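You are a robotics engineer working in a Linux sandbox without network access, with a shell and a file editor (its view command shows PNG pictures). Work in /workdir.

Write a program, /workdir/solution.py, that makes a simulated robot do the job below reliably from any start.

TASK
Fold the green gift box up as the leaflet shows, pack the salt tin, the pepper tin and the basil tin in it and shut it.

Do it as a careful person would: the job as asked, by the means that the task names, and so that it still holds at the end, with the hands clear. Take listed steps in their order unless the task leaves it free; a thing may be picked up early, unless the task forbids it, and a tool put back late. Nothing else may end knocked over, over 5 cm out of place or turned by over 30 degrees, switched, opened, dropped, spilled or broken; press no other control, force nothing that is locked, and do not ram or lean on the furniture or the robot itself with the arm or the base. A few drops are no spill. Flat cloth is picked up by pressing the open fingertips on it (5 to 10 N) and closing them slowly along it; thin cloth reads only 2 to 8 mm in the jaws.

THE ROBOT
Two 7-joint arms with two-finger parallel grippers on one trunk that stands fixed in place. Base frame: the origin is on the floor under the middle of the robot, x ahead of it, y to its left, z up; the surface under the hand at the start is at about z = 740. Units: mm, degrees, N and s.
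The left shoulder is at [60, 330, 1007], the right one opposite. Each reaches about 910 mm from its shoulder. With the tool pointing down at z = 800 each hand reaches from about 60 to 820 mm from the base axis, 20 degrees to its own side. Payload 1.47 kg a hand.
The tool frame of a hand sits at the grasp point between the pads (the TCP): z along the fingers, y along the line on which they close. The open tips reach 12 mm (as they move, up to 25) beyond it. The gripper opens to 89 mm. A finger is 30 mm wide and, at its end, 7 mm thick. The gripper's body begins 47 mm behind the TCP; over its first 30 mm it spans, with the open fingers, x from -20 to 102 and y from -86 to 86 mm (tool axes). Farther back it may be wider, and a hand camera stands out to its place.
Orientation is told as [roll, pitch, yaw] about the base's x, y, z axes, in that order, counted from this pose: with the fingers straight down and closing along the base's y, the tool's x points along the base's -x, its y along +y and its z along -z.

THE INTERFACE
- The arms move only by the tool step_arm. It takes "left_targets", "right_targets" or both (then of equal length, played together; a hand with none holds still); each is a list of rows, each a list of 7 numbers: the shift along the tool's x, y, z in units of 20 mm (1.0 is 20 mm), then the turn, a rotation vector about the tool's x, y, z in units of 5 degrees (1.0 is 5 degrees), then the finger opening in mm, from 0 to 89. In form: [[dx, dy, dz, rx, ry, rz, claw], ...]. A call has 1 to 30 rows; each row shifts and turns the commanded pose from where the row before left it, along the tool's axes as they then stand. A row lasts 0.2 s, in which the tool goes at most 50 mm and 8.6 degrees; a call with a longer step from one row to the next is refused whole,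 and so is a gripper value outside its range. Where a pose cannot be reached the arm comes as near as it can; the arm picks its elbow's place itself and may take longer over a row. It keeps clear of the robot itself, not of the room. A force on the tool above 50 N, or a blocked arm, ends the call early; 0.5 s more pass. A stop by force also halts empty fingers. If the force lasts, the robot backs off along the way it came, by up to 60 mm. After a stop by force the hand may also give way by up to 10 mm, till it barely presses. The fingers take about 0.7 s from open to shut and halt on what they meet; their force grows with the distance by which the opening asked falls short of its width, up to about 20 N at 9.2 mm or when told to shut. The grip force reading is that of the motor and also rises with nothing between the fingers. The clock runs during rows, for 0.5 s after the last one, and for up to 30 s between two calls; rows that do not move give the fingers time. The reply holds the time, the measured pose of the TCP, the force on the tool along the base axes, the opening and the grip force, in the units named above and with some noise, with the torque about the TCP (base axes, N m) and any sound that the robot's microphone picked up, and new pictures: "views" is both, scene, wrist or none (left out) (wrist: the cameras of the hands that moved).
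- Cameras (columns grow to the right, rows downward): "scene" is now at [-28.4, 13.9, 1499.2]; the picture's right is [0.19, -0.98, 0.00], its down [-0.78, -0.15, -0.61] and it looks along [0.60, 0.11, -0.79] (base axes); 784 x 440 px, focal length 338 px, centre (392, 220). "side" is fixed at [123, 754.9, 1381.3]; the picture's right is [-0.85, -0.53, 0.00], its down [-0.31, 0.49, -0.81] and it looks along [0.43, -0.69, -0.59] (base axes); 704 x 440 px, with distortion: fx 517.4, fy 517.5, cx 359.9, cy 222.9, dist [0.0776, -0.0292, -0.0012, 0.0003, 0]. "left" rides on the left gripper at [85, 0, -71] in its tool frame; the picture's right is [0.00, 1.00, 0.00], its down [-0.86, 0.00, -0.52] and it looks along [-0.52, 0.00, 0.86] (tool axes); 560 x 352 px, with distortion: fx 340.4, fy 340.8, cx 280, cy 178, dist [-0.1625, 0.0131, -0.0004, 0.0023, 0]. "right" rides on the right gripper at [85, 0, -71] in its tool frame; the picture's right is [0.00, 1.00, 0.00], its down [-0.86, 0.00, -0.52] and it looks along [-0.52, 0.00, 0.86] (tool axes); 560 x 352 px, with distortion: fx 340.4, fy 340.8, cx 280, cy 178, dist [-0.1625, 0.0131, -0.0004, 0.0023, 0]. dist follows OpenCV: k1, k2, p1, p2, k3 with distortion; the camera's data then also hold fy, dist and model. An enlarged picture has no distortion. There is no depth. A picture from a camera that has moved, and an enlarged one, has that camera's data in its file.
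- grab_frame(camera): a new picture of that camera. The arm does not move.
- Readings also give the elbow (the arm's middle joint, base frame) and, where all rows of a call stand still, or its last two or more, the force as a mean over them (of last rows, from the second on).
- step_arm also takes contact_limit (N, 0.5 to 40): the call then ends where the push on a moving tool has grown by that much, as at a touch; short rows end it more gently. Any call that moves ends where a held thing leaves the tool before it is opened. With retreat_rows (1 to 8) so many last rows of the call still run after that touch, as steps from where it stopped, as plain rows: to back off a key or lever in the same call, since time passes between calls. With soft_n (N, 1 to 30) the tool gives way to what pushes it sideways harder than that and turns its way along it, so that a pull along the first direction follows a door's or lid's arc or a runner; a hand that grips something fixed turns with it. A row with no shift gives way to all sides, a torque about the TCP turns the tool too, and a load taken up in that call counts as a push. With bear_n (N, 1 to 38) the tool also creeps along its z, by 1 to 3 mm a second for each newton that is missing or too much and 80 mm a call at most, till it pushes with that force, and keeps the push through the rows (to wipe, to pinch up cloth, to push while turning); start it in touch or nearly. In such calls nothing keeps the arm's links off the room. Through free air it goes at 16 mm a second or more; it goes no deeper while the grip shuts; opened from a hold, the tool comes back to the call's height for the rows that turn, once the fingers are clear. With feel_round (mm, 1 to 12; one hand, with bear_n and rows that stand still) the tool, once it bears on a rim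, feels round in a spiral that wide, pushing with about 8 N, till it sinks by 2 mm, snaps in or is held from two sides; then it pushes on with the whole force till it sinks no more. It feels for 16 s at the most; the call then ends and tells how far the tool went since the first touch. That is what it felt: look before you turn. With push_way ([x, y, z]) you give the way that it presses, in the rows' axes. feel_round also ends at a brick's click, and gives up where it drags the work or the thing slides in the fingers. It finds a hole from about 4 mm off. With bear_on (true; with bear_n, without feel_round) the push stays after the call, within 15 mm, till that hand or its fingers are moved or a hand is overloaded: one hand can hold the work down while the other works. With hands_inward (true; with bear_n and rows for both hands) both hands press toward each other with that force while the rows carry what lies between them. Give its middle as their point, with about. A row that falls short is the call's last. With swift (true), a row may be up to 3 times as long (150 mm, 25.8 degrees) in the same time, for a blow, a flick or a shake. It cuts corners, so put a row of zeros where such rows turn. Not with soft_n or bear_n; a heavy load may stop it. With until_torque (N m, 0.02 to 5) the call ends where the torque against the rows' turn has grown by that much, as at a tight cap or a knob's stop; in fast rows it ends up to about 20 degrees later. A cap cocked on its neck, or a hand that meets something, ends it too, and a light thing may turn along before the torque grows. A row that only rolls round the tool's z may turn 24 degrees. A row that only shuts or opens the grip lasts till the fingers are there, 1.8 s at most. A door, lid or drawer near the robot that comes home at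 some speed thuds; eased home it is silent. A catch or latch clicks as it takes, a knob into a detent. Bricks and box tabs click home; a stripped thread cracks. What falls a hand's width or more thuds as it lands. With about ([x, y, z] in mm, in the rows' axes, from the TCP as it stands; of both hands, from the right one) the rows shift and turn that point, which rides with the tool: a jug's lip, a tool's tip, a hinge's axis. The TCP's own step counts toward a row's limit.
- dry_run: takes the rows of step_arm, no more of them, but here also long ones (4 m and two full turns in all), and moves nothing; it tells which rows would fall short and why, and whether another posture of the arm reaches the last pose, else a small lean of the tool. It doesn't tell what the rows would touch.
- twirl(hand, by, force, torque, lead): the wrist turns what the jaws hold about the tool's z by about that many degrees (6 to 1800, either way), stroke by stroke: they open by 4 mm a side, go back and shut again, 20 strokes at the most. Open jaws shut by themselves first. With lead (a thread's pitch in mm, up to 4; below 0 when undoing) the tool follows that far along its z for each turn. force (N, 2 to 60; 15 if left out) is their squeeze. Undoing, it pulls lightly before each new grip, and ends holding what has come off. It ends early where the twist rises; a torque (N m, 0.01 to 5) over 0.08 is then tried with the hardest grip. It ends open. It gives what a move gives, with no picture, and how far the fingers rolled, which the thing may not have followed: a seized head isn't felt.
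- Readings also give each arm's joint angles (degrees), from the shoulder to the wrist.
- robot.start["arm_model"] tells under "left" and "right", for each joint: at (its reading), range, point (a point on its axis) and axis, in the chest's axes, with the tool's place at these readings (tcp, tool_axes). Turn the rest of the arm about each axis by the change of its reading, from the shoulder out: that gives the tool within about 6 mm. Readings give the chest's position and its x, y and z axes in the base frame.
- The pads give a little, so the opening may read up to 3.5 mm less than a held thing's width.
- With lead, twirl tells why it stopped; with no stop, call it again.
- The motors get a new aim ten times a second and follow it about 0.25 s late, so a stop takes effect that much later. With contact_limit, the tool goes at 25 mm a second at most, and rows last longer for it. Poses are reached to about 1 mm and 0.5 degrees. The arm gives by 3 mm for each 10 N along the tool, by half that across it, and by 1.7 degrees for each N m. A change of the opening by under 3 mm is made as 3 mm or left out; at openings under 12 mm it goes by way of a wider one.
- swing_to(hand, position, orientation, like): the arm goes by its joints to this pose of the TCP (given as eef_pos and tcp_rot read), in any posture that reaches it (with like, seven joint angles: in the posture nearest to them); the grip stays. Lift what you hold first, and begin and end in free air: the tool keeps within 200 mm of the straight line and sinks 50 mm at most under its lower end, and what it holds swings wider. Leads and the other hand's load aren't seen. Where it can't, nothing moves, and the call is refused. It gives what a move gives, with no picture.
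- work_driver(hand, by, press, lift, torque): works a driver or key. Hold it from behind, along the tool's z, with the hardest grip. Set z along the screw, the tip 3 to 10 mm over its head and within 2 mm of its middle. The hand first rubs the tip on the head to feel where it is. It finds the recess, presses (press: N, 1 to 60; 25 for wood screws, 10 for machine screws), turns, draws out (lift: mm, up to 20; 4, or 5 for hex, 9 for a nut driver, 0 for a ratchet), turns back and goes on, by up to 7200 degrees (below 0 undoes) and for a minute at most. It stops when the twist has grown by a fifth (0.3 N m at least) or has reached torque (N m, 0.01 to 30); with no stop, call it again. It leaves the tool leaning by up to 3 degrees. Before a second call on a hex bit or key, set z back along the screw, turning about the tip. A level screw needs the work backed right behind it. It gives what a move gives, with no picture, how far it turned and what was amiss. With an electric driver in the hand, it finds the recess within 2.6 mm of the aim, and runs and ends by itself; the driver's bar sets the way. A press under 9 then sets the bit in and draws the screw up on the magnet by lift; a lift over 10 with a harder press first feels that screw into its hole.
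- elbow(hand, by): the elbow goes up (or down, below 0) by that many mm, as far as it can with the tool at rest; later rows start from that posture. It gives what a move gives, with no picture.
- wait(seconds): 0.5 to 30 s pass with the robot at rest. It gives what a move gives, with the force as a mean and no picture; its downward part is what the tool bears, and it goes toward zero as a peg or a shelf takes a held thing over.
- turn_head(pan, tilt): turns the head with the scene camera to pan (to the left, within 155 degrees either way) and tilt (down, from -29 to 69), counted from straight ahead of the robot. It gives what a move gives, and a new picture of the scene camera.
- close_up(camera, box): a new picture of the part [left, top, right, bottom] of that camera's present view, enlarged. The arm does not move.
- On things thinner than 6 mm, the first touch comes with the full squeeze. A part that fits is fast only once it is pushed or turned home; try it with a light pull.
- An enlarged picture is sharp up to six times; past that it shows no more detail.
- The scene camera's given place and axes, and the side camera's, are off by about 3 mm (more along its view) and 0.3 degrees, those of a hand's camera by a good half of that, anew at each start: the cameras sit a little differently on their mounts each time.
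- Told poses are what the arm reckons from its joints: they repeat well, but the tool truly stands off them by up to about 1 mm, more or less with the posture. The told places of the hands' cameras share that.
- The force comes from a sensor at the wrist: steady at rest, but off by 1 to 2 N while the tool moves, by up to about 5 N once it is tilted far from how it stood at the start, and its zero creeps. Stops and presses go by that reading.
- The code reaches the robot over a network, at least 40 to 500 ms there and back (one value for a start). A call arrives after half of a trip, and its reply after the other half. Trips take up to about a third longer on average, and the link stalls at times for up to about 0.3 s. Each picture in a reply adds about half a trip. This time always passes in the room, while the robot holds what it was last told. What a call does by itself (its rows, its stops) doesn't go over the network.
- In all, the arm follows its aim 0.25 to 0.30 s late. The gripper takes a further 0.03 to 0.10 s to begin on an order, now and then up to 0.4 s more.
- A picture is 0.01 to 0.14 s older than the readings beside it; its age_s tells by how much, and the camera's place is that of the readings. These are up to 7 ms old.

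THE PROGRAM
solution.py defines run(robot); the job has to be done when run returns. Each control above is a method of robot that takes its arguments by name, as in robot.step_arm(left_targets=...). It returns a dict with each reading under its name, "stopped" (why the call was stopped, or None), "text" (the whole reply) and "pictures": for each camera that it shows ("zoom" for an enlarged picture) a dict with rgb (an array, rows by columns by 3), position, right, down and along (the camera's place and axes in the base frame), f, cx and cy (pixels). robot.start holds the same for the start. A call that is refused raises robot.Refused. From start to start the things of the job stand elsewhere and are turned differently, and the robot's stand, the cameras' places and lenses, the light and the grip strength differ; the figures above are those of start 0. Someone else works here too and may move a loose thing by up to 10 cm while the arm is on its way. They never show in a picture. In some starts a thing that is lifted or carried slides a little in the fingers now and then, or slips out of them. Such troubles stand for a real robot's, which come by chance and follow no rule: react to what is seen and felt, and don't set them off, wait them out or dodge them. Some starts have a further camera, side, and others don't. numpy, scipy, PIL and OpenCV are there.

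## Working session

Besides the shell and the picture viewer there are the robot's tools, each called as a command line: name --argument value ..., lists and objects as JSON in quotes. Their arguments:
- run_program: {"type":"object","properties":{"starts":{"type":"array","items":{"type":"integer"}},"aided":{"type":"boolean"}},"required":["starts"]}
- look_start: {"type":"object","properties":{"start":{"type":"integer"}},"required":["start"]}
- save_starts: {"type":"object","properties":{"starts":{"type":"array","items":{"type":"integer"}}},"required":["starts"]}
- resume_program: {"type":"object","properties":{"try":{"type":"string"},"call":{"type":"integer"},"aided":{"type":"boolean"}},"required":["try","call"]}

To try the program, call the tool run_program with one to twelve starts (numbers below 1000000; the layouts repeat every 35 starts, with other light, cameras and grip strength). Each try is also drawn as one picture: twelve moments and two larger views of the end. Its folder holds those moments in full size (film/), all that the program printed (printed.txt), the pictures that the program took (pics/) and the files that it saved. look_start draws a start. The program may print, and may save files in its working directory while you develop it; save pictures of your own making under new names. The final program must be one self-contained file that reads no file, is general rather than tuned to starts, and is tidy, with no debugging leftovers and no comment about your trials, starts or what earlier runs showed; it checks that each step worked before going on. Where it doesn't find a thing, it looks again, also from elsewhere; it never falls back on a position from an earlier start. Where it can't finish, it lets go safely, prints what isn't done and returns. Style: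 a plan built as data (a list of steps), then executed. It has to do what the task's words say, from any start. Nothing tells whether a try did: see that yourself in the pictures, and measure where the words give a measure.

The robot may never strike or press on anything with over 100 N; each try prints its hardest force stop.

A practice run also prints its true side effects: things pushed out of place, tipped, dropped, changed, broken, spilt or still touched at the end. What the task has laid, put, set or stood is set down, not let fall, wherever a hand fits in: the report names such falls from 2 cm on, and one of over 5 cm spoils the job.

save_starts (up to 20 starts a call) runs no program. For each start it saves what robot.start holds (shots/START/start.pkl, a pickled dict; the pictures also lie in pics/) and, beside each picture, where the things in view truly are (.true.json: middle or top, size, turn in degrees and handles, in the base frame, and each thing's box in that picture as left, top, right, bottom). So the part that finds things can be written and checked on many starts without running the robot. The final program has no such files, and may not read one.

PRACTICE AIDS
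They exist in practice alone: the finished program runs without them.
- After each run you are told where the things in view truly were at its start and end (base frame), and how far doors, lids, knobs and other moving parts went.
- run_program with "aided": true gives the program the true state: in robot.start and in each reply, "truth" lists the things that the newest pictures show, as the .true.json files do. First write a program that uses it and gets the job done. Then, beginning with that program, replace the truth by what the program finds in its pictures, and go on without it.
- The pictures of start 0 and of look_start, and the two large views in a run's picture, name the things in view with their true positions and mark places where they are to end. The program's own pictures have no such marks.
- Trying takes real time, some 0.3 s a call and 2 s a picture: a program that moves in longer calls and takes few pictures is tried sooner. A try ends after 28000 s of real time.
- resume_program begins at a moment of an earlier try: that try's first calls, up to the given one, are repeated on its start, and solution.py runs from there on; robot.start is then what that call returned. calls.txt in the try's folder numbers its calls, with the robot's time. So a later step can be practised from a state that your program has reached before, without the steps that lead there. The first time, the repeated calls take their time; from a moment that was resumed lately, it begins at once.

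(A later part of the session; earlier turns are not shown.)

```bash
cd /workdir; cat src/a_geom.py src/b_sight.py
```

```text
"""Folds the green gift box as its leaflet shows, packs the three tins in it and shuts it.

Units are mm, degrees and N. The box frame has its origin under the middle of the box's
floor: u runs to the right, v toward the lid and z up. Creased card springs back to about
0.6 of the angle it was bent to, so every flap is bent well past its place.
"""
import contextlib
import itertools
import re
from collections import namedtuple

import cv2
import numpy as np
from scipy.spatial.transform import Rotation

TABLE_Z = 740.0
CARD = 2.6
LEFT, RIGHT = "left", "right"
HANDS = (LEFT, RIGHT)
SIGN = {LEFT: -1, RIGHT: 1}
OTHER = {LEFT: RIGHT, RIGHT: LEFT}
X, Y, Z = np.eye(3)
TOOL_DOWN = np.diag([-1.0, 1.0, -1.0])


class Trouble(Exception):
    """A move or a look did not go as planned."""


# ---------------------------------------------------------------- geometry

def vec(*values):
    return np.array(values, float)


def sin(angle):
    return np.sin(np.radians(angle))


def cos(angle):
    return np.cos(np.radians(angle))


def tan(angle):
    return np.tan(np.radians(angle))


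def norm(vector):
    return float(np.linalg.norm(vector))


def apart(place, other):
    return norm(place.origin - other.origin)


def wrap(angle, period=360):
    return (angle + period / 2) % period - period / 2


def span(start, end, step):
    """Values from start to end, both included, at most step apart."""
    return np.linspace(start, end, int(np.ceil(abs(end - start) / step)) + 1)


def turn_about(axis, angle):
    return cv2.Rodrigues(np.asarray(axis, float) * np.radians(angle) / norm(axis))[0]


def from_rpy(roll, pitch, yaw):
    return Rotation.from_euler("xyz", [roll, pitch, yaw], degrees=True).as_matrix() @ TOOL_DOWN


def to_rpy(axes):
    return Rotation.from_matrix(axes @ TOOL_DOWN).as_euler("xyz", degrees=True).tolist()


def tool_axes(along, camera_side):
    """Tool axes with the fingers along a direction and the hand's camera toward another."""
    z = along / norm(along)
    x = camera_side - z * (camera_side @ z)
    x = x / norm(x)
    return np.c_[x, np.cross(z, x), z]


def tip_reach(gap):
    """How far the fingertips stand beyond the TCP at an opening."""
    return float(np.interp(gap, [0, 10, 20, 40, 60, 75, 89], [24.6, 25.2, 25.3, 24.2, 21.3, 17.6, 12.3]))


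class Place(namedtuple("Place", "x y yaw")):
    """Where a thing lies on the table. The box at yaw 0 has its front wall toward the robot."""

    @property
    def origin(self):
        return vec(self.x, self.y, TABLE_Z)

    @property
    def axes(self):
        return turn_about(Z, self.yaw - 90)

    def points(self, local):
        return self.origin + np.asarray(local, float) @ self.axes.T

    def local(self, points):
        return (np.asarray(points, float) - self.origin) @ self.axes


# ---------------------------------------------------------------- the blank and the tins

Panel = namedtuple("Panel", "parent hinge axis outline")


def blank_panels():
    """The panels of the flat blank, parents first; each turns inward about its hinge."""
    def whole(half):
        return half + [(-u, v) for u, v in half[::-1]]

    panels = {
        "floor": (None, (0, 0), (1, 0), whole([(88.3, -54), (88.3, 54)])),
        "front": ("floor", (0, -54), (-1, 0), whole([(4, -107.5), (10, -116.5), (85, -116.5), (85, -54)])),
        "back": ("floor", (0, 54), (1, 0), whole([(85, 54), (85, 117)])),
        "lid": ("back", (0, 117), (1, 0), whole([(77, 117), (77, 222)])),
        "tuck": ("lid", (0, 222), (1, 0), whole([(72, 222), (72, 258), (66, 272), (52, 278)])),
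    }
    ear = [(85, 56.5), (134.5, 56.5), (134.5, 98.5), (109, 112.5), (85, 114)]
    wing = [(77, 120), (88, 122), (100, 129), (112, 140), (130, 164), (130, 196), (77, 215)]
    for side, sign in SIGN.items():
        for name, parent, hinge, outline in (
                ("front ear", "front", 85, [(u, -v) for u, v in ear]),
                ("back ear", "back", 85, ear),
                ("outer", "floor", 88.3, [(88.3, -55), (151.3, -55), (151.3, 55), (88.3, 55)]),
                ("top", f"{side} outer", 151.3, [(151.3, -55), (158.2, -55), (158.2, 55), (151.3, 55)]),
                ("inner", f"{side} top", 158.2, [(158.2, -51), (219.5, -48), (219.5, 48), (158.2, 51)]),
                ("wing", "lid", 77, wing)):
            panels[f"{side} {name}"] = (parent, (sign * hinge, 0), (0, -sign),
                                        [(sign * u, v) for u, v in outline])
    result = {}
    for name, (parent, hinge, axis, outline) in panels.items():
        corners = np.c_[np.array(outline, float), np.full(len(outline), CARD / 2)]
        if np.cross(corners, np.roll(corners, -1, 0))[:, 2].sum() < 0:
            corners = corners[::-1]
        result[name] = Panel(parent, vec(*hinge, CARD / 2), vec(*axis, 0), corners)
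    return result


def cut_edges(name):
    """Which edges of a panel are cut, and so show the brown core, rather than creased."""
    outline = PANELS[name].outline
    middles = (outline + np.roll(outline, -1, 0)) / 2
    cut = np.ones(len(outline), bool)
    for other, panel in PANELS.items():
        if other == name or panel.parent == name:
            cut &= np.linalg.norm(np.cross(middles - panel.hinge, panel.axis), axis=1) > 0.5
    return cut


def panel_frames(place, angles):
    """The turn and shift that take each panel from the flat blank to the base frame."""
    frames = {}
    for name, panel in PANELS.items():
        turn, shift = frames.get(panel.parent, (place.axes, place.origin))
        if angles.get(name):
            fold = turn_about(panel.axis, angles[name])
            turn, shift = turn @ fold, shift + turn @ (panel.hinge - fold @ panel.hinge)
        frames[name] = turn, shift
    return frames


PANELS = blank_panels()
CUT = {name: cut_edges(name) for name in PANELS}
BLANK_RIM = np.vstack([np.linspace(a, b, int(norm(b - a) / 12) + 2) for panel in PANELS.values()
                       for a, b in zip(panel.outline, np.roll(panel.outline, -1, 0))])
TINS = ("salt", "pepper", "basil")
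TIN_SIZE = vec(40, 70, 18)
TIN_CORNERS = np.array([(u, v, z) for u in (-.5, .5) for v in (-.5, .5) for z in (0, 1)]) * TIN_SIZE


# ---------------------------------------------------------------- sight

def ramp(values, low, high):
    return np.clip((values - low) / (high - low), 0, 1)


class View:
    """A picture with its camera, its colours balanced so that the table is white."""

    def __init__(self, picture, shift=(0, 0, 0), turn=np.eye(3)):
        self.position = np.array(picture["position"], float) + shift
        self.axes = turn @ np.c_[picture["right"], picture["down"], picture["along"]]
        self.focal = vec(picture["f"], picture.get("fy", picture["f"]))
        self.centre = vec(picture["cx"], picture["cy"])
        self.bend = picture.get("dist", (0, 0))[:2]
        rgb = cv2.GaussianBlur(picture["rgb"].astype(np.float32), (0, 0), 0.8) + 4
        pixels = rgb[::4, ::4].reshape(-1, 3)
        low, high = np.percentile(pixels[:, 2], (70, 90))
        pixels = pixels[(pixels[:, 2] >= low) & (pixels[:, 2] <= high)]
        self.rgb = rgb / np.median(pixels, 0)
        self.size = rgb.shape[1::-1]

    def project(self, points):
        local = (points - self.position) @ self.axes
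        flat = local[..., :2] / np.maximum(local[..., 2:], 1)
        r2 = np.minimum((flat ** 2).sum(-1, keepdims=True), 2)
        return flat * (1 + self.bend[0] * r2 + self.bend[1] * r2 ** 2) * self.focal + self.centre

    def from_above(self, image, xs, ys, z=TABLE_Z):
        """The image laid on a level plane: rows follow xs and columns ys."""
        grid = np.stack(np.meshgrid(xs, ys, [z], indexing="ij"), -1)[:, :, 0]
        return cv2.remap(image, (self.project(grid) - 0.5).astype(np.float32), None, cv2.INTER_LINEAR)

    def polygon(self, points):
        return np.round((self.project(points) - 0.5) * 16).astype(np.int32)

    def green(self):
        r, g, b = cv2.split(self.rgb)
        return ramp(1 - r / g, 0.07, 0.22) * ramp(b / g, 0.2, 0.35) * (1 - ramp(b / g, 0.97, 1.05))

    def brown(self):
        r, g, b = cv2.split(self.rgb)
        return ramp(1 - b / r, 0.12, 0.28) * ramp(r / g, 0.9, 1.05)

    def dark(self):
        return 1 - ramp(self.rgb.max(2), 0.2, 0.35)

    def tin_colour(self, tin):
        r, g, b = cv2.split(self.rgb)
        if tin == "salt":
            return ramp(b / np.maximum(r / 1.1, g), 1.12, 1.35) * ramp(b / r, 1.15, 1.4) * ramp(b, 0.15, 0.25)
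        if tin == "pepper":
            return ramp(r / np.maximum(g, b), 1.2, 1.6) * ramp(b / g, 0.68, 0.85) * ramp(r, 0.1, 0.18)
        return ramp(g / b, 1.35, 1.8) * ramp(r / g, 0.95, 1.05) * ramp(g, 0.12, 0.2)


def climb(score, values, moves, rounds, passes=4):
    """Coordinate search. A move is a direction in the values; a round is (step, reach in steps)."""
    values = np.array(values, float)
    best = score(values)
    for step, reach in rounds:
        for _ in range(passes):
            before = best
            for move in moves:
                start = values
                for k in (*range(-reach, 0), *range(1, reach + 1)):
                    tried = start + move * step * k
                    result = score(tried)
                    if result > best:
                        best, values = result, tried
            if best == before:
                break
    return values, best


class BoxMatch:
    """Scores a drawing of the box against the green faces and brown cut edges in a picture."""

    def __init__(self, view):
        self.view = view
        green, brown, dark = view.green(), view.brown(), view.dark()
        self.green = green
        face = np.maximum(2 * green - 1, np.maximum(brown, dark) - 1).astype(np.float32)
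        self.face = cv2.GaussianBlur(face, (0, 0), 1.5)
        self.edge = (self.face + 6 * cv2.GaussianBlur(brown, (0, 0), 1.5) - 0.5).astype(np.float32)

    def draw(self, place, angles):
        view, canvas, layers = self.view, np.zeros(self.green.shape, np.uint8), []
        for name, (turn, shift) in panel_frames(place, angles).items():
            corners = PANELS[name].outline @ turn.T + shift
            depth = np.inf if name == "floor" else norm(corners.mean(0) - view.position)
            layers.append((depth, name, corners, turn[:, 2]))
        for _, name, corners, normal in sorted(layers, key=lambda layer: -layer[0]):
            sight = view.position - corners
            half = normal * np.copysign(CARD / 2, sight[0] @ normal)
            near, far = view.polygon(np.array([corners + half, corners - half]))
            facing = (np.cross(np.roll(corners, -1, 0) - corners, normal) * sight).sum(1) > 0
            cv2.fillPoly(canvas, [near], 1, shift=4)
            for i in np.flatnonzero(facing):
                j = (i + 1) % len(near)
                cv2.fillConvexPoly(canvas, np.array([near[i], near[j], far[j], far[i]]),
                                   2 if CUT[name][i] else 1, shift=4)
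        return canvas

    def score(self, place, angles):
        canvas = self.draw(place, angles)
        return float(np.vdot(self.face, canvas == 1) + np.vdot(self.edge, canvas == 2))

    def agreement(self, place, angles):
        """How much greener the picture is just inside the drawing's outline than just outside it."""
        body = (self.draw(place, angles) > 0).astype(np.uint8)
        size = np.sqrt(body.sum())
        depth = (cv2.distanceTransform(body, cv2.DIST_L2, 3) - cv2.distanceTransform(1 - body, cv2.DIST_L2, 3))
        inside, outside = ((sign * depth > 0.015 * size) & (sign * depth < 0.06 * size) for sign in (1, -1))
        if size < 40 or not outside.any():
            return 0.0
        return float(self.green[inside].mean() - self.green[outside].mean())


def fit_box(match, place, angles, free):
    """Refines the box's place, and the angles named in free within their (low, high) limits."""
    names = list(free)
    low, high = np.array([free[name] for name in names]).reshape(-1, 2).T

    def score(values):
        if (values[3:] < low).any() or (values[3:] > high).any():
            return -np.inf
        return match.score(Place(*values[:3]), {**angles, **dict(zip(names, values[3:]))})

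    unit = np.eye(3 + len(names))
    slides, folds = [unit[0], unit[1], unit[2] * 0.5], list(unit[3:] * 1.5)
    chained = [folds[i] - folds[names.index(PANELS[name].parent)] for i, name in enumerate(names)
               if PANELS[name].parent in names and PANELS[name].axis[0]]
    values = [*place, *np.clip([angles[name] for name in names], low, high)]
    values, _ = climb(score, values, slides, ((4, 3), (1.5, 2)))
    values, _ = climb(score, values, folds + chained, ((2, 60),), passes=2)
    values, _ = climb(score, values, slides + folds + chained, ((1.5, 3), (0.6, 2), (0.25, 1)))
    return Place(*values[:3]), {**angles, **dict(zip(names, values[3:]))}


def search_box(view, table, angles):
    """Finds the box's outline anywhere on the table, at any yaw."""
    xs, ys = np.arange(-150, 1250, 5.0), np.arange(-900, 900, 5.0)
    seen = view.from_above(2 * view.green() - 1, xs, ys).astype(np.float32)
    seen[xs > table.front + 600] = 0
    best, middle = (-np.inf, None), vec(table.front + 200, 0, TABLE_Z)
    for yaw in range(-180, 180, 4):
        pattern = np.zeros((141, 141), np.float32)
        for name, (turn, shift) in panel_frames(Place(*middle[:2], yaw), angles).items():
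            rays = PANELS[name].outline @ turn.T + shift - view.position
            shadow = view.position + rays * (TABLE_Z - view.position[2]) / rays[:, 2:] - middle
            cv2.fillPoly(pattern, [np.round(shadow[:, 1::-1] / 5 + 70).astype(np.int32)], 1)
        _, score, _, (column, row) = cv2.minMaxLoc(cv2.matchTemplate(seen, pattern, cv2.TM_CCORR))
        if score > best[0]:
            best = score, Place(xs[row + 70], ys[column + 70], yaw)
    return best[1]


class Table(namedtuple("Table", "front left right")):
    """The table's edges, and the places on it where the box is worked on."""

    @property
    def work(self):
        return Place(490, (self.left + self.right) / 4, 0)

    @property
    def flat(self):
        """Where the flat lid stays well short of the leaflet."""
        return self.work._replace(x=min(self.work.x, self.front + 150))

    @property
    def edge(self):
        """Where the front wall juts out, so that a finger gets under it."""
        return self.work._replace(x=self.front + 81)


def find_table(view):
    """The front and side edges of the white table, which stands square to the robot."""
    xs, ys = np.arange(200, 700, 1.0), np.arange(-620, 620, 2.0)
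    blue = np.log(view.from_above(view.rgb[..., 2].copy(), xs, ys) + 0.02)
    blue = np.ma.masked_where(view.from_above(view.green(), xs, ys) > 0.3, blue)
    along = np.ma.median(blue[:, abs(ys) < 270], 1).filled(0)
    rise = int(np.argmax((along[16:] - along[:-16])[:280])) + 8
    top = np.median(along[rise + 25:rise + 45])
    front = xs[rise + 25 - np.argmax(along[rise + 25::-1] < top - 0.1)]
    across = np.ma.median(blue[(xs > front + 15) & (xs < front + 200)], 0).filled(0)
    fall, middles = across[:-8] - across[8:], ys[4:-4]
    left = middles[np.argmax(np.where(middles > 200, fall, -9))]
    right = middles[np.argmin(np.where(middles < -200, fall, 9))]
    return Table(front, left, right)


def spot_tin(view, tin, region, floor=0.0):
    """Roughly where a tin's colour is strongest within a region (x0, x1, y0, y1), or None."""
    xs, ys = np.arange(region[0], region[1], 2.0), np.arange(region[2], region[3], 2.0)
    seen = view.from_above(view.tin_colour(tin), xs, ys, TABLE_Z + floor + TIN_SIZE[2] / 2)
    weight = cv2.GaussianBlur(seen, (0, 0), 12, borderType=cv2.BORDER_CONSTANT)
    row, column = np.unravel_index(np.argmax(weight), weight.shape)
    return Place(xs[row], ys[column], 0) if weight[row, column] > 0.02 else None


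def fit_tin(view, tin, near):
    """The place of a tin that lies flat near a spot, found by its coloured rim and sides, or None."""
    colour = view.tin_colour(tin).astype(np.float32)
    evidence = colour - np.float32(0.25) * (view.rgb.min(2) > 0.45)
    label = TIN_CORNERS[[1, 3, 7, 5]] * (0.8, 0.88, 1)

    def drawing(values):
        place, canvas = Place(*values), np.zeros(colour.shape, np.uint8)
        cv2.fillConvexPoly(canvas, cv2.convexHull(view.polygon(place.points(TIN_CORNERS))), 1, shift=4)
        cv2.fillConvexPoly(canvas, view.polygon(place.points(label)), 2, shift=4)
        return canvas

    def score(values):
        canvas = drawing(values)
        return float(np.vdot(evidence, canvas == 1) + 0.3 * np.vdot(colour, canvas == 2))

    def on_top(image, reach):
        offsets = np.arange(-reach, reach + 1.0)
        return view.from_above(image, near.x + offsets, near.y + offsets, TABLE_Z + TIN_SIZE[2])

    def slid(yaw):
        pattern = on_top(np.float32(drawing((near.x, near.y, yaw)) == 1), 65)
        _, best, _, (column, row) = cv2.minMaxLoc(cv2.matchTemplate(on_top(evidence, 100), pattern, cv2.TM_CCORR))
        return best, (near.x + row - 35, near.y + column - 35, yaw)

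    values, _ = climb(score, max(map(slid, range(0, 180, 5)))[1], np.diag([1, 1, 2.0]), ((1.5, 2), (0.5, 2)))
    rim = drawing(values) == 1
    return Place(*values) if rim.any() and colour[rim].mean() > 0.3 else None
```

```bash
cd /workdir; cat src/c_arms.py src/d_job.py
```

```text
# ---------------------------------------------------------------- arms

ONE_CARD, DOUBLE_WALL, ONE_TIN = (1.2, 6), (6, 14), (35, 45)


class Pose(namedtuple("Pose", "point axes gap")):
    """A place of the TCP, the tool's axes and the finger opening."""

    def moved(self, offset):
        return self._replace(point=self.point + offset)

    def backed(self, distance):
        return self.moved(-self.axes[:, 2] * distance)

    def opened(self, gap):
        return self._replace(gap=gap)


def tip_pose(tip, axes, gap=0):
    """The pose that has the middle between the fingertips at a point."""
    return Pose(tip - axes[:, 2] * tip_reach(gap), axes, gap)


def from_shoulder(hand, point):
    return vec(point[0] - 60, point[1] + SIGN[hand] * 330, 0)


def table_pose(hand, point, axes, gap):
    """Fingers with their lowest corner at a point's height, leant in where it is far to reach."""
    outward = from_shoulder(hand, point)
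    axes = turn_about(np.cross(outward, Z), np.clip((norm(outward) - 680) / 6, 0, 14)) @ axes
    return tip_pose(point + Z * (abs(axes[2, :2]) @ (16, gap / 2 + 6.5)), axes, gap)


class Arms:
    """Moves the hands through poses given in the base frame."""

    REST_JOINTS = [-75.0, 45.0, 85.0, 130.0, -45.0, 65.0, -90.0]

    def __init__(self, robot):
        self.robot = robot
        self.reading = dict(robot.start)
        self.clicks = 0
        self.opening = dict.fromkeys(HANDS, 30)
        self.aim = {hand: self.measured(hand, min(self.gap(hand), 89)) for hand in HANDS}

    def call(self, control, **arguments):
        try:
            reply = getattr(self.robot, control)(**arguments)
        except self.robot.Refused as refusal:
            raise Trouble(f"{control} was refused: {refusal}") from None
        self.reading.update(reply)
        self.clicks += reply["text"].count("click")
        return reply

    def gap(self, hand):
        return max(float(self.reading[f"{hand}_finger_gap"]), 0.0)

    def force(self, hand):
        return vec(*self.reading[f"{hand}_wrist_force"])

    def measured(self, hand, gap):
        """Where the hand is, less what the arm gives under its load."""
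        axes = from_rpy(*self.reading[f"{hand}_tcp_rot"])
        give = axes @ (axes.T @ self.force(hand) * (0.15, 0.15, 0.3))
        return Pose(vec(*self.reading[f"{hand}_eef_pos"]) - give, axes, gap)

    def path(self, hand, poses, step=40):
        """The poses with rows of at most step mm and 8 degrees between them."""
        rows, last = [], self.aim[hand]
        for pose in poses:
            shift = pose.point - last.point
            turn = Rotation.from_matrix(last.axes.T @ pose.axes).as_rotvec()
            count = max(1, int(np.ceil(max(norm(shift) / step, np.degrees(norm(turn)) / 8))))
            rows += [Pose(last.point + shift * t, last.axes @ Rotation.from_rotvec(turn * t).as_matrix(), pose.gap)
                     for t in np.arange(1, count + 1) / count]
            last = pose
        return rows

    def targets(self, hand, poses):
        rows, last = [], self.aim[hand]
        for pose in poses:
            shift = last.axes.T @ (pose.point - last.point)
            turn = Rotation.from_matrix(last.axes.T @ pose.axes).as_rotvec(degrees=True)
            rows.append([float(value) for value in (*shift / 20, *turn / 5, np.clip(pose.gap, 0, 89))])
            last = pose
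        return rows

    def play(self, poses, step=40, loose=False, **options):
        """Moves hands together, each through its list of poses; tells whether a touch ended it.

        A call that falls a little short of a row is taken up again, a few times at most.
        """
        for _ in range(6):
            paths = {hand: self.path(hand, way, step) for hand, way in poses.items()}
            length = max(map(len, paths.values()))
            paths = {hand: path + path[-1:] * (length - len(path)) for hand, path in paths.items()}
            rows = {f"{hand}_targets": self.targets(hand, path[:30]) for hand, path in paths.items()}
            reply = self.call("step_arm", **rows, **options)
            stop = reply["stopped"] or ""
            short = re.search(r"\(row (\d+):.*short by ([\d.]+) mm and ([\d.]+)", reply["text"])
            ended = re.search(r"row (\d+)", stop) or short
            done = int(ended[1]) if ended else min(length, 30)
            for hand, path in paths.items():
                last = path[done - 1]
                self.aim[hand] = self.measured(hand, last.gap) if ended or "bear_n" in options else last
            if "as much as was asked" in stop:
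                return True
            if stop and "held thing" not in stop:
                raise Trouble(stop)
            if done == length and not stop:
                if not short or max(float(short[2]), float(short[3])) < 8:
                    return False
                break
            poses = {hand: path[done - bool(stop):] for hand, path in paths.items()}
        if not loose:
            raise Trouble("a pose is out of reach")
        return False

    def move(self, hand, *poses, **options):
        return self.play({hand: poses}, **options)

    def shift(self, hand, offset, **options):
        return self.move(hand, self.aim[hand].moved(offset), **options)

    def grip(self, hand, gap):
        self.move(hand, *[self.aim[hand].opened(gap)] * 3)

    def check_hold(self, hand, thickness):
        if not thickness[0] <= self.gap(hand) <= thickness[1]:
            raise Trouble(f"the {hand} hand has no proper hold")

    def slide_on(self, hand, pose, thickness=ONE_CARD):
        """Slides the open fingers over something as far as a pose, and shuts them on it."""
        self.opening[hand] = self.aim[hand].gap
        if self.move(hand, pose.opened(self.opening[hand]), step=20, contact_limit=6):
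            raise Trouble(f"the {hand} hand met something on its way")
        self.grip(hand, pose.gap)
        self.wait(0.5)
        self.check_hold(hand, thickness)

    def take(self, hand, pose, gap, run_in, height, thickness=ONE_CARD):
        self.approach(hand, pose.backed(run_in).opened(gap), height)
        self.slide_on(hand, pose, thickness)

    def release(self, hand, gap, run_out):
        self.grip(hand, gap)
        self.move(hand, self.aim[hand].backed(run_out), loose=True)

    def hold_down(self, hand, pose, force, height):
        self.approach(hand, pose.moved(Z * 15), height)
        if not self.move(hand, pose.moved(-Z * 8), contact_limit=3):
            raise Trouble(f"the {hand} hand found nothing to hold down")
        self.press(hand, force, bear_on=True)

    def bend(self, hand, pose_at, start, top, end, dwell=8):
        """Takes a flap along its arc to top, lets the crease set, and follows it as it springs back."""
        try:
            self.move(hand, *map(pose_at, span(start, top, 8)), step=12)
            self.wait(dwell)
        finally:
            reached = min(span(end, top, 2), key=lambda angle: norm(pose_at(angle).point - self.aim[hand].point))
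            self.move(hand, *map(pose_at, span(reached, end, 10)), step=15)

    def press(self, hand, force, gap=0, rows=2, **options):
        down = (self.aim[hand].axes.T @ -Z).tolist()
        self.move(hand, *[self.aim[hand].opened(gap)] * rows, bear_n=force, push_way=down, **options)

    def wait(self, seconds):
        self.call("wait", seconds=seconds)

    def lift(self, hand, height):
        rise = TABLE_Z + height - self.aim[hand].point[2]
        if rise > 1:
            self.shift(hand, Z * rise, loose=True)

    def approach(self, hand, pose, height):
        """Goes to a pose from above, travelling at least height over the table."""
        self.lift(hand, height)
        if pose.point[2] < TABLE_Z + height:
            self.move(hand, pose.moved(Z * (TABLE_Z + height - pose.point[2])), loose=True)
        self.move(hand, pose)

    def reaches(self, hand, *poses):
        reply = self.call("dry_run", **{f"{hand}_targets": self.targets(hand, poses)})
        return "fall short" not in reply["text"]

    def rest(self, *hands):
        """Takes the hands up and out of the head's view, each arm in its home posture."""
        for hand in hands:
            pose = Pose(vec(440, -SIGN[hand] * 340, TABLE_Z + 280), from_rpy(0, 0, -SIGN[hand] * 50),
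                        self.aim[hand].gap)
            if norm(pose.point - self.aim[hand].point) > 1:
                self.lift(hand, 280)
                self.move(hand, pose, loose=True)
                self.call("swing_to", hand=hand, position=pose.point.tolist(),
                          orientation=to_rpy(pose.axes), like=self.REST_JOINTS)
                self.aim[hand] = pose


Stance = namedtuple("Stance", "origin axes")


def rolled(place, hand, angle, pivot):
    """The box rolled about a line that runs along v, pivot mm out on a hand's side."""
    turn = turn_about(place.axes @ Y, SIGN[hand] * angle)
    point = place.points((SIGN[hand] * pivot, 0, 0))
    return Stance(point + turn @ (place.origin - point), turn @ place.axes)


class Side:
    """The box frame as one hand uses it, mirrored so that u grows toward that hand's side."""

    def __init__(self, hand, box):
        self.origin, self.axes = box.origin, box.axes * (SIGN[hand], 1, 1)

    def way(self, u, v, z):
        return self.axes @ vec(u, v, z)

    def tool(self, along, camera_side):
        return tool_axes(self.axes @ along, self.axes @ camera_side)

    def lean(self, turn=0, out=0, back=0):
        """Fingers down with the camera toward the robot, turned inward, then leant out and back."""
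        along = -vec(tan(out), tan(back), 1)
        axis = np.cross(-Z, along) / norm(along)
        tilt = turn_about(axis, np.degrees(np.arcsin(norm(axis)))) if norm(axis) > 1e-6 else np.eye(3)
        return self.tool(along, tilt @ vec(-sin(turn), -cos(turn), 0))

    def pose(self, tip, axes, gap=0, facing=None):
        """The fingertips' middle at tip, or their corner that stands out toward facing."""
        point = self.origin + self.axes @ np.asarray(tip, float)
        if facing is not None:
            corner = np.clip(8 * axes.T @ self.way(*facing), -1, 1)
            point = point - axes @ (corner * (15.5, gap / 2 + 6, 0))
        return tip_pose(point, axes, gap)


# ---------------------------------------------------------------- what is known of the job

def angle_limits(name):
    return (-45, 100) if name == "lid" else (-10, 115)


class Job:
    """The arms, and the state of the table, the box and the tins as last seen."""

    def __init__(self, robot):
        self.arms = Arms(robot)
        self.head = None
        self.head_error = np.zeros(3), np.eye(3)
        self.calibrated = False
        self.table = self.place = None
        self.angles = dict.fromkeys(PANELS, 0.0)
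        self.loose = set()
        self.overbend = {}
        self.latched = set()
        self.tins = {}
        self.packed = []

    def side(self, hand):
        return Side(hand, self.place)

    def head_view(self, points):
        """An enlarged picture from the head that takes in the points."""
        pixels = self.head.project(np.asarray(points, float))
        low, high = np.maximum(pixels.min(0), 0), np.minimum(pixels.max(0), self.head.size)
        reply = self.arms.call("close_up", camera="scene", box=[int(edge) for edge in (*low, *high)])
        return View(reply["pictures"]["zoom"], *self.head_error)

    def hand_view(self, hand):
        self.arms.wait(0.5)
        return View(self.arms.call("grab_frame", camera=hand)["pictures"][hand])

    def table_view(self):
        front, left, right = self.table
        return self.head_view([(x, y, TABLE_Z) for x in (front - 70, front + 560) for y in (left + 30, right - 30)])

    def box_view(self, place):
        frames = panel_frames(place, self.angles)
        corners = np.vstack([PANELS[name].outline @ turn.T + shift for name, (turn, shift) in frames.items()])
        return self.head_view(np.vstack([corners + (50, 50, 40), corners - (50, 50, 0)]))

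    def other_views(self):
        """Pictures of the table from the hands' cameras, for what the head does not see."""
        for x, y, hand in itertools.product((330, 560), (60, 300), HANDS):
            self.arms.move(hand, Pose(vec(x, -SIGN[hand] * y, TABLE_Z + 300), from_rpy(0, 0, -SIGN[hand] * 10), 89))
            view = self.hand_view(hand)
            self.arms.rest(hand)
            yield view

    def sightings(self):
        """Views of the box, each with a rough place: where it was, then wherever it turns up."""
        if self.place:
            yield self.box_view(self.place), self.place
        for _ in range(2):
            place = search_box(self.table_view(), self.table, self.angles)
            yield self.box_view(place), place
        for view in self.other_views():
            yield view, search_box(view, self.table, self.angles)

    def look(self, moved=()):
        """Measures the box's place and the creases just moved; other loose ones may have crept."""
        self.loose |= set(moved)
        free = {name: angle_limits(name) if name in moved else (angle - 12, angle + 12)
                for name, angle in self.angles.items() if name in self.loose}
        for view, rough in self.sightings():
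            match = BoxMatch(view)
            place, angles = fit_box(match, rough, self.angles, free)
            if match.agreement(place, angles) > 0.6 and apart(place, rough) < 40:
                self.place, self.angles = place, angles
                return
        raise Trouble("the box is not seen as expected")

    def find_tins(self, tins):
        """Finds tins on the table; those that are hidden are sought with the hands' cameras."""
        region = (self.table.front - 10, self.table.front + 520, self.table.right - 10, self.table.left + 10)
        view = self.table_view()
        for tin in tins:
            place = spot_tin(view, tin, region)
            if place:
                around = place.points(TIN_CORNERS * (4, 2.3, 1))
                place = fit_tin(self.head_view(around), tin, place)
            self.tins[tin] = place or self.seek_tin(tin, region)

    def seek_tin(self, tin, region):
        for view in self.other_views():
            place = spot_tin(view, tin, region)
            place = place and fit_tin(view, tin, place)
            if place:
                return place
        raise Trouble(f"the {tin} tin is nowhere on the table")

    def top_angle(self, name, first, goal):
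        """How far to bend a crease: a set angle at first, then more by what it fell short."""
        if name in self.overbend and self.angles[name] > 0.7 * goal:
            first = self.overbend[name] + (goal - self.angles[name]) / 0.6
        self.overbend[name] = min(first, 168)
        return self.overbend[name]


def survey(job):
    arms = job.arms
    arms.rest(*HANDS)
    job.head = View(arms.call("turn_head", pan=0, tilt=54)["pictures"]["scene"])
    job.table = find_table(job.head_view([(x, y, TABLE_Z) for x in (210, 840) for y in (-550, 550)]))
    job.look()
    job.find_tins(TINS)


def calibrate(job):
    """Takes the head camera's mounting error out.

    Each hand's camera sees the flat blank from two opposite sides, which cancels its own
    error; the head camera is then shifted and turned till it agrees with their mean.
    """
    arms, seen = job.arms, []
    for hand in HANDS:
        for yaws in ((0,), (90, 180)):
            for yaw in yaws:
                axes = from_rpy(0, 0, -SIGN[hand] * yaw)
                arms.move(hand, Pose(job.place.points((0, 25, 225)) + axes[:, 0] * 70, axes, 0), loose=True)
            seen.append(fit_box(BoxMatch(job.hand_view(hand)), job.place, job.angles, {})[0])
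        arms.rest(hand)
    job.look()
    true = Place(*np.mean(seen, 0))
    if np.ptp(seen, axis=0).max() > 16 or apart(true, job.place) > 22:
        raise Trouble("the cameras disagree about the blank")
    turn = turn_about(Z, true.yaw - job.place.yaw)
    shift = true.origin + turn @ (job.head.position - job.place.origin) - job.head.position
    error = true.origin - job.place.origin
    job.table = Table(*(job.table + error[[0, 1, 1]]))
    job.head_error, job.place, job.calibrated = (shift, turn), true, True
```

```bash
cd /workdir; cat src/e_table.py src/f_fold.py
```

```text
# ---------------------------------------------------------------- moving tins

TIN_OPENING = 60


def nearer_hand(place):
    return LEFT if place.y > 0 else RIGHT


def tin_grip(hand, place, pitch=0):
    """The grip across a tin on the table, the hand pitched toward its camera's side."""
    yaw = wrap(place.yaw + SIGN[hand] * 60, 180) - SIGN[hand] * 60
    return table_pose(hand, place.points(Z * 2.5), from_rpy(0, -pitch, yaw), 40).opened(28)


def pick_tin(job, hand, tin, pitch=0):
    """Finds a tin anew with the hand's camera from close above it, and lifts it."""
    arms = job.arms
    for _ in range(3):
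        expected = job.tins[tin]
        arms.approach(hand, tin_grip(hand, expected, pitch).backed(100).opened(TIN_OPENING), 200)
        view = job.hand_view(hand)
        place = spot_tin(view, tin, (expected.x - 130, expected.x + 130, expected.y - 130, expected.y + 130))
        job.tins[tin] = place = place and fit_tin(view, tin, place)
        if not place:
            raise Trouble(f"the {tin} tin is not where it was")
        if apart(place, expected) < 20:
            break
    arms.take(hand, tin_grip(hand, place, pitch), TIN_OPENING, 30, 0, ONE_TIN)
    arms.shift(hand, Z * 35, step=15)
    arms.check_hold(hand, ONE_TIN)


def set_down(arms, hand, pose, gap):
    """Lowers a held tin till it touches, and lets go of it."""
    arms.move(hand, pose.moved(Z * 20).opened(arms.aim[hand].gap), step=20)
    arms.check_hold(hand, ONE_TIN)
    arms.shift(hand, -Z * 25, contact_limit=3.5)
    arms.grip(hand, gap)
    arms.shift(hand, Z * 25, step=12)


def clearance(tin, points):
    outside = np.maximum(abs(tin.local(points)[:, :2]) - TIN_SIZE[:2] / 2, 0)
    return np.linalg.norm(outside, axis=1).min()


def free_spot(job, hand, tin, busy):
    """The nearest spot in easy reach that is clear of the busy points and of the other tins."""
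    front, left, right = job.table
    others = [job.tins[other] for other in TINS if other != tin and other not in job.packed]
    spots = [Place(x, y, 0) for x in span(front + 55, front + 410, 15) for y in span(right + 40, left - 40, 10)]
    for margin in (28, 14):
        for spot in sorted(spots, key=lambda spot: apart(spot, job.tins[tin])):
            if (nearer_hand(spot) == hand and 305 < norm(from_shoulder(hand, spot)) < 690
                    and all(apart(spot, other) > 95 for other in others) and clearance(spot, busy) > margin):
                return spot
    raise Trouble(f"there is no room for the {tin} tin")


def park_tin(job, tin, busy):
    hand = nearer_hand(job.tins[tin])
    goal = free_spot(job, hand, tin, busy)
    pick_tin(job, hand, tin)
    job.arms.move(hand, tin_grip(hand, goal).moved(Z * 35), step=25)
    set_down(job.arms, hand, tin_grip(hand, goal), TIN_OPENING)
    job.tins[tin] = goal
    job.arms.lift(hand, 120)


# ---------------------------------------------------------------- moving the flat blank

NOTCH = vec(134.5, 55, 0)


def turning_place(table, yaw):
    rim = Place(0, 0, yaw).points(BLANK_RIM)
    return Place(min(570, table.front + 200, table.front + 440 - rim[:, 0].max()), table.work.y - 60 * sin(yaw), yaw)


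def cage_poses(hand, places, diagonal, slack):
    """Shut fingers in a notch between an ear and a side wall, going and turning with the blank."""
    toward = vec(1, diagonal, 0)
    toward *= -SIGN[hand] * np.sign(places[0].axes[1] @ (toward * NOTCH))
    turn = -SIGN[hand] * (places[-1].yaw - places[0].yaw)
    yaw = -SIGN[hand] * np.clip(65, -10 - min(turn, 0), 135 - max(turn, 0))
    axes = places[0].axes.T @ from_rpy(0, 0, yaw)
    spot = toward * (NOTCH + abs(axes[:, :2]) @ (16, 6.3) + slack)
    return [table_pose(hand, place.points(spot), place.axes @ axes, 0) for place in places]


def next_leg(table, start, goal):
    """The diagonal to cage the blank by, and the places to which that hold takes it."""
    legs = []
    for diagonal in (1, -1):
        slant = wrap(start.yaw + 24 * diagonal, 180)
        turn = np.clip(slant + wrap(-start.yaw), -70, 70) - slant
        left_over = abs(wrap(start.yaw + turn))
        way = [turning_place(table, yaw) for yaw in wrap(start.yaw) + span(0, turn, 10) if abs(yaw) > 25]
        way = np.array([start._replace(yaw=wrap(start.yaw)), *way, *([goal] if left_over < 1 else [])])
        places = [Place(*way[0])]
        for a, b in zip(way, way[1:]):
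            count = int(max(norm(b[:2] - a[:2]) / 12, abs(b[2] - a[2]) / 3)) + 2
            places += [Place(*values) for values in np.linspace(a, b, count)[1:]]
        cost = left_over + 5 * max(0, abs(slant) - 70) + abs(slant) / 100
        for hand in HANDS:
            spot = cage_poses(hand, [start], diagonal, 14)[0].point
            cost += 2 * max(0, table.front - spot[0]) + max(0, norm(from_shoulder(hand, spot)) - 720)
        legs.append((cost, diagonal, places))
    return min(legs)[1:]


def busy_points(job):
    """Points of the table that the blank will sweep or the hands will need while folding."""
    table, place = job.table, job.place
    points = [table.work.points([(u, v, 0) for u in span(-232, 232, 25) for v in span(-230, 55, 25)]),
              table.flat.points(BLANK_RIM)]
    for _ in range(3):
        diagonal, places = next_leg(table, place, table.flat)
        for step in places[::2]:
            points += [step.points(BLANK_RIM), step.points([(153 * u, 73 * u * diagonal, 0) for u in (-1, 1)])]
        place = places[-1]
    return np.vstack(points)


def tins_in_the_way(job):
    busy = busy_points(job)
    return [tin for tin in TINS if clearance(job.tins[tin], busy) < 6]


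def make_room(job):
    busy = busy_points(job)
    for tin in tins_in_the_way(job):
        park_tin(job, tin, busy)


def room_made(job):
    job.look()
    job.find_tins(TINS)
    return not tins_in_the_way(job)


def shift_blank(job, goal):
    """Cages the blank between two fingertips and slides it a leg of the way to its goal."""
    arms, slack = job.arms, 8 if job.calibrated else 14
    diagonal, places = next_leg(job.table, job.place, getattr(job.table, goal))
    ways = {hand: [cage_poses(hand, places, diagonal, (u, slack, 0))[0] for u in (slack, 2)]
            + cage_poses(hand, places, diagonal, 2) for hand in HANDS}
    arms.play({hand: [way[0].moved(Z * 90), way[0].moved(Z * 30)] for hand, way in ways.items()}, loose=True)
    for hand, way in ways.items():
        if arms.move(hand, way[0].moved(-Z * 4), contact_limit=2):
            height = arms.aim[hand].point[2] - way[0].point[2]
            if height > 8:
                raise Trouble(f"the {hand} hand met something beside the blank")
            ways[hand] = [pose.moved(Z * (height - 0.8)) for pose in way]
    arms.play(ways, loose=True)
    arms.play({hand: [arms.aim[hand].moved(Z * 80)] for hand in HANDS}, loose=True)
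    job.place = places[-1]


def blank_placed(job, goal):
    job.look()
    return apart(job.place, getattr(job.table, goal)) < (10 if job.calibrated else 25) and abs(wrap(job.place.yaw)) < 4


# ---------------------------------------------------------------- front wall, back wall and ears

def fold_front(job):
    """Gets a fingertip under the jutting front wall and bends it over while the floor is held."""
    arms, holder, side = job.arms, job.side(LEFT), job.side(RIGHT)

    def pose_at(angle):
        along, inward = vec(0, -cos(angle), sin(angle)), vec(0, sin(angle), cos(angle))
        if angle < 56:
            edge = vec(35, -54, CARD / 2) + along * 62.5 - inward * CARD / 2
            return side.pose(edge + 24 * vec(0, sin(25), -cos(25)), side.lean(90, 12, -25),
                             facing=(0, cos(25), sin(25)))
        tip = vec(35, -54, CARD / 2) + along * np.interp(angle, (55, 90), (40, 50)) - inward * CARD / 2
        return side.pose(tip, side.lean(90, 12, np.interp(angle, (55, 110), (-35, -17))), facing=Y)

    start = max(0, job.angles["front"] - 20) if job.angles["front"] > 45 else 0
    arms.hold_down(LEFT, holder.pose((15, 25, CARD), holder.lean(90, 20, 25), facing=-Z), 22, 120)
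    arms.approach(RIGHT, pose_at(start).moved(side.way(0, -18, -9)), 60)
    arms.move(RIGHT, pose_at(start).moved(-Z * 9), step=10)
    arms.bend(RIGHT, pose_at, start, job.top_angle("front", 155, 88), 60)
    arms.rest(RIGHT)
    arms.shift(LEFT, Z * 25, step=6)


def front_grip(side, wall=90, out=30):
    """The grip on the front wall, from above and leant out to the hand's side."""
    up = vec(0, -cos(wall), sin(wall))
    return side.pose(vec(38, -54, CARD / 2) + up * 33, side.tool(-up * cos(out) - X * sin(out), -X))


def hold_front(job, hand, goal=None, out=30):
    """Takes the front wall, sets it upright and slides the box by it to a place."""
    arms = job.arms
    arms.take(hand, front_grip(job.side(hand), job.angles["front"], out), 40, 55, 140)
    job.place = goal or job.table.work
    arms.move(hand, front_grip(job.side(hand), 90, out).moved(Z), front_grip(job.side(hand), 90, out), step=15)
    arms.check_hold(hand, ONE_CARD)


def centre_box(job):
    """Brings the box back to its place if it has been moved."""
    if apart(job.place, job.table.work) > 25 or abs(wrap(job.place.yaw)) > 8:
        hand = nearer_hand(job.place)
        hold_front(job, hand, out=0)
        job.arms.release(hand, 30, 70)
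        job.arms.rest(hand)
        job.look()


def lid_hinge(wall, pull=0):
    """Where the lid's crease is, as (v, z), with the back wall at an angle."""
    return vec(54 + 63 * cos(wall) - pull, CARD / 2 + 63 * sin(wall))


def wing_grip(side, hinge, slope, skew):
    """The grip on a flat lid wing from the side, skewed toward the lid's top; the lid rises at slope."""
    along = vec(0, cos(slope), sin(slope))
    return side.pose(vec(88, *hinge) + along * 55, side.tool(-X * cos(skew) - along * sin(skew), along))


def upright_grip(side, wall, lid, skew=30):
    return wing_grip(side, lid_hinge(wall), wall + lid, skew)


def hold_wing(job, hand):
    job.arms.take(hand, upright_grip(job.side(hand), job.angles["back"], job.angles["lid"]), 85, 87, 230)


def lift_back(job):
    """Rolls the box so that a wing comes off the table, takes it, and draws the back wall up."""
    arms, wall, lid = job.arms, job.angles["back"], job.angles["lid"]
    hold_front(job, LEFT, job.table.flat, out=0)

    def side(hand, roll):
        return Side(hand, rolled(job.place, LEFT, roll, 135))

    grip = upright_grip(side(RIGHT, 28), wall, lid, 0)
    arms.approach(RIGHT, grip.backed(87).opened(60), 200)
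    arms.call("elbow", hand=RIGHT, by=100)
    arms.move(LEFT, *[front_grip(side(LEFT, roll), out=0) for roll in span(4, 28, 4)])
    arms.check_hold(LEFT, ONE_CARD)
    arms.slide_on(RIGHT, grip)
    way = [(28 - 22 * t, vec(-54 + 171 * cos(16.4 * t), CARD / 2 + 171 * sin(16.4 * t)), 28 * t)
           for t in np.linspace(0.15, 1, 7)]
    way += [(6, vec(v, 49.6), slope) for v, slope in ((104, 31), (98, 36), (94, 44), (91, 52))]
    way += [(max(0, 18.5 - angle / 4), lid_hinge(angle, 2.5) + (0, 1), angle + 8) for angle in range(56, 105, 6)]
    way = [row for row in way if row[2] >= wall]
    arms.play({LEFT: [front_grip(side(LEFT, roll), out=0) for roll, _, _ in way],
               RIGHT: [wing_grip(side(RIGHT, roll), hinge, slope, 0) for roll, hinge, slope in way]}, step=15)
    arms.check_hold(RIGHT, ONE_CARD)
    arms.grip(RIGHT, 13)
    arms.move(RIGHT, upright_grip(job.side(RIGHT), 104, 8).opened(13))
    arms.grip(RIGHT, 0)
    arms.check_hold(RIGHT, ONE_CARD)
    arms.release(LEFT, 30, 50)
    arms.shift(LEFT, job.side(LEFT).way(200, -60, 40))


def fold_back(job):
    arms = job.arms
    if job.angles["back"] < 55:
        lift_back(job)
    else:
        hold_wing(job, RIGHT)
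    side = job.side(RIGHT)
    arms.bend(RIGHT, lambda wall: upright_grip(side, wall, np.interp(wall, (104, 140), (8, 4))),
              104, job.top_angle("back", 142, 80), 90, dwell=20)
    arms.check_hold(RIGHT, ONE_CARD)
    arms.release(RIGHT, 70, 87)


def fold_ear(job, hand, wall, first_top):
    """Sweeps an ear inward with the shut fingers; the back one is reached from under the wing."""
    arms, side, name = job.arms, job.side(hand), f"{hand} {wall} ear"
    toward, stand = (1, job.angles["back"]) if wall == "back" else (-1, 90)
    up, inward = vec(0, toward * cos(stand), sin(stand)), vec(0, -toward * sin(stand), cos(stand))

    def pose_at(angle):
        along, facing = X * cos(angle) + inward * sin(angle), inward * cos(angle) - X * sin(angle)
        u, v, _ = vec(85, toward * 54, 0) + up * 20 + along * 36 - facing * CARD / 2
        axes = (side.lean(30, np.interp(angle, (20, 50), (50, 35)), -22) if wall == "back"
                else side.lean(90, 8, np.interp(angle, (0, 90, 130), (-12, 0, 8))))
        return side.pose((u, v, 20), axes, facing=facing)

    start, aside = (-25, side.way(60, 0, 30)) if wall == "back" else (-48, 0)
    arms.approach(hand, pose_at(start).moved(aside), 170)
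    arms.bend(hand, pose_at, start, job.top_angle(name, first_top, 88), 70)
    arms.shift(hand, side.way(30, 0, 0))
    arms.shift(hand, side.way(50, 0, 90))


EAR_RANGE = (78, 100)


def fold_ears(job, hand):
    hold_front(job, OTHER[hand])
    for wall, first_top in (("back", 156), ("front", 148)):
        if job.angles[f"{hand} {wall} ear"] < EAR_RANGE[0]:
            fold_ear(job, hand, wall, first_top)
    job.arms.rest(hand)
    job.arms.release(OTHER[hand], 30, 75)


# ---------------------------------------------------------------- the double side walls

SIDE_HINGE = vec(88.3, 0, CARD / 2)


def side_finger(side, point, facing, lean, gap, back=0):
    """The upper finger's leading edge at a point, the hand leant outward and toward the robot."""
    upper, shaft = vec(-cos(lean), 0, sin(lean)), vec(sin(lean), 0, cos(lean))
    tip = point - upper * (gap / 2 + 6.5 * (upper @ facing > 0)) + shaft * 16 * sin(back) + Y * (4 + 0.7 * back)
    return side.pose(tip, side.lean(0, lean) @ turn_about(Y, -back), gap)


def lifting(side, angle):
    """Shut fingers under the far end of the whole side, which stands at an angle."""
    along, inward = vec(cos(angle), 0, sin(angle)), vec(-sin(angle), 0, cos(angle))
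    end = SIDE_HINGE + along * 131 - inward * CARD / 2
    tip = end - 27 * (vec(sin(45), 0, cos(45)) if angle < 45 else along)
    return side_finger(side, tip, inward, np.interp(angle, (45, 80), (45, 60)), 0)


def curling(side, angle):
    """One finger keeps the outer wall upright while the other turns the inner wall in by angle."""
    top = np.interp(angle, (0, 80), (0, 66))
    along, inward = vec(-sin(angle), 0, cos(angle)), vec(-cos(angle), 0, -sin(angle))
    tip = (SIDE_HINGE + Z * 63 + vec(-sin(top), 0, cos(top)) * 6.9
           + along * np.interp(angle, (90, 170), (36, 46)) - inward * CARD / 2)
    lean = min(60, 90 - angle / 2)
    gap = (89.6 - tip[0]) / cos(lean) if angle >= 60 else 70
    return side_finger(side, tip, inward, lean, gap, np.interp(angle, (10, 80), (0, 30)))


def straddling(side, u):
    """Wide open fingers about a creased side that has sprung back, the lower one at u."""
    return side_finger(side, vec(u - 62.2, 0, 100), -Z, 45, 88, 30)


def wall_grip(side, gap=0, height=22):
    return side.pose((85, 25, height), side.lean(0, 0, -30), gap)


def hold_wall(job, hand):
    job.arms.take(hand, wall_grip(job.side(hand)), 30, 75, 200, DOUBLE_WALL)


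def raise_side(job, hand, held_at):
    """Stands a side up. To get under a flat one, the other hand, holding at held_at, tilts the box."""
    arms, side, holder = job.arms, job.side(hand), OTHER[hand]
    if job.angles[f"{hand} outer"] > 35:
        arms.approach(hand, straddling(side, 140).moved(side.way(40, 0, 40)), 200)
        arms.move(hand, straddling(side, 140), straddling(side, 90), curling(side, 100), step=15)
        return
    start = min(max(15, job.angles[f"{hand} outer"] - 10), 20)
    arms.approach(hand, lifting(side, start).moved(side.way(25, 0, 8)), 140)
    arms.move(holder, *[held_at(Side(holder, rolled(job.place, holder, roll, 89))) for roll in (3, 6, 9, 11)])
    arms.move(hand, lifting(side, start), step=15)
    arms.move(holder, *[held_at(Side(holder, rolled(job.place, holder, roll, 89))) for roll in (8, 4, 0)])
    arms.move(hand, *[lifting(side, angle) for angle in span(20, 90, 5)])
    arms.move(hand, *[curling(side, angle) for angle in (0, 0, *span(0, 100, 10))], step=10)


def curl(job, hand, start, end):
    job.arms.move(hand, *[curling(job.side(hand), angle) for angle in span(start, end, 8)], step=10)


def leave_sprung(job, hand):
    side = job.side(hand)
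    job.arms.move(hand, straddling(side, 90), straddling(side, 140), step=20)
    job.arms.shift(hand, side.way(50, 0, 60))


def crease_side(job, hand):
    """Creases a side's three folds, so that it stays up and can be taken again from above."""
    hold_front(job, OTHER[hand])
    raise_side(job, hand, front_grip)
    curl(job, hand, 100, 168)
    job.arms.wait(3)
    curl(job, hand, 168, 100)
    leave_sprung(job, hand)
    job.angles.update({f"{hand} outer": 50, f"{hand} top": 50, f"{hand} inner": 45})
    job.arms.rest(hand)
    job.arms.release(OTHER[hand], 30, 75)


def press_home(job, hand):
    """Curls the inner wall in and presses the double wall down till both its tabs have clicked.

    The palm sets the tabs on the floor, a squeeze slides them to their slots, and as the fingers
    loosen again the whole push goes into them.
    """
    arms, side = job.arms, job.side(hand)
    for push in (30, 34, 37):
        wanted = arms.clicks + 2
        curl(job, hand, 100, 172)
        arms.move(hand, *[wall_grip(side, 14, 25)] * 2, step=4)
        for force, gap, rows in ((15, 14, 8), (4, 14, 3), (4, 4, 4), (push, 4, 5), (push, 14, 7)):
            arms.press(hand, force, gap, rows)
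        arms.move(hand, wall_grip(side, 14), step=4)
        if arms.clicks >= wanted:
            break
        curl(job, hand, 172, 100)
    else:
        leave_sprung(job, hand)
        raise Trouble(f"the {hand} wall's tabs did not click")
    arms.release(hand, 26, 100)
    home = ["front", "back"] + [name for name in PANELS if name.startswith(hand) and "wing" not in name]
    job.angles.update(dict.fromkeys(home, 90))
    job.loose -= set(home)
    job.latched.add(hand)


def latch_first_side(job, hand):
    """Creases a side and latches it while the other hand holds a wing.

    The back wall leans out at first, so that its ear stands up and makes the inner crease take
    most of the bend; then it is set upright, and the side closes over the ear.
    """
    arms, holder = job.arms, OTHER[hand]
    centre_box(job)
    hold_wing(job, holder)
    wall, lid = min(job.angles["back"], 76), job.angles["lid"]
    arms.move(holder, upright_grip(job.side(holder), wall, lid), step=8)
    raise_side(job, hand, lambda side: upright_grip(side, wall, lid))
    curl(job, hand, 100, 165)
    curl(job, hand, 165, 100)
    arms.move(holder, upright_grip(job.side(holder), 91, 2), step=5)
    arms.check_hold(holder, ONE_CARD)
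    press_home(job, hand)
    arms.rest(hand)
    arms.release(holder, 70, 87)


def latch_second_side(job, hand):
    centre_box(job)
    hold_wall(job, OTHER[hand])
    raise_side(job, hand, wall_grip)
    press_home(job, hand)
    job.arms.rest(hand)
    job.arms.release(OTHER[hand], 26, 100)


def bend_lid_back(job, hand):
    """Bends the lid back, out of the way of the hands."""
    arms = job.arms
    centre_box(job)
    side = job.side(hand)
    hold_wall(job, OTHER[hand])
    hold_wing(job, hand)
    top = job.top_angle("lid", -40, -16)
    arms.bend(hand, lambda lid: upright_grip(side, 90, lid), job.angles["lid"], top, -16, dwell=3)
    arms.release(hand, 60, 87)
    arms.rest(hand)
    arms.release(OTHER[hand], 26, 100)
```

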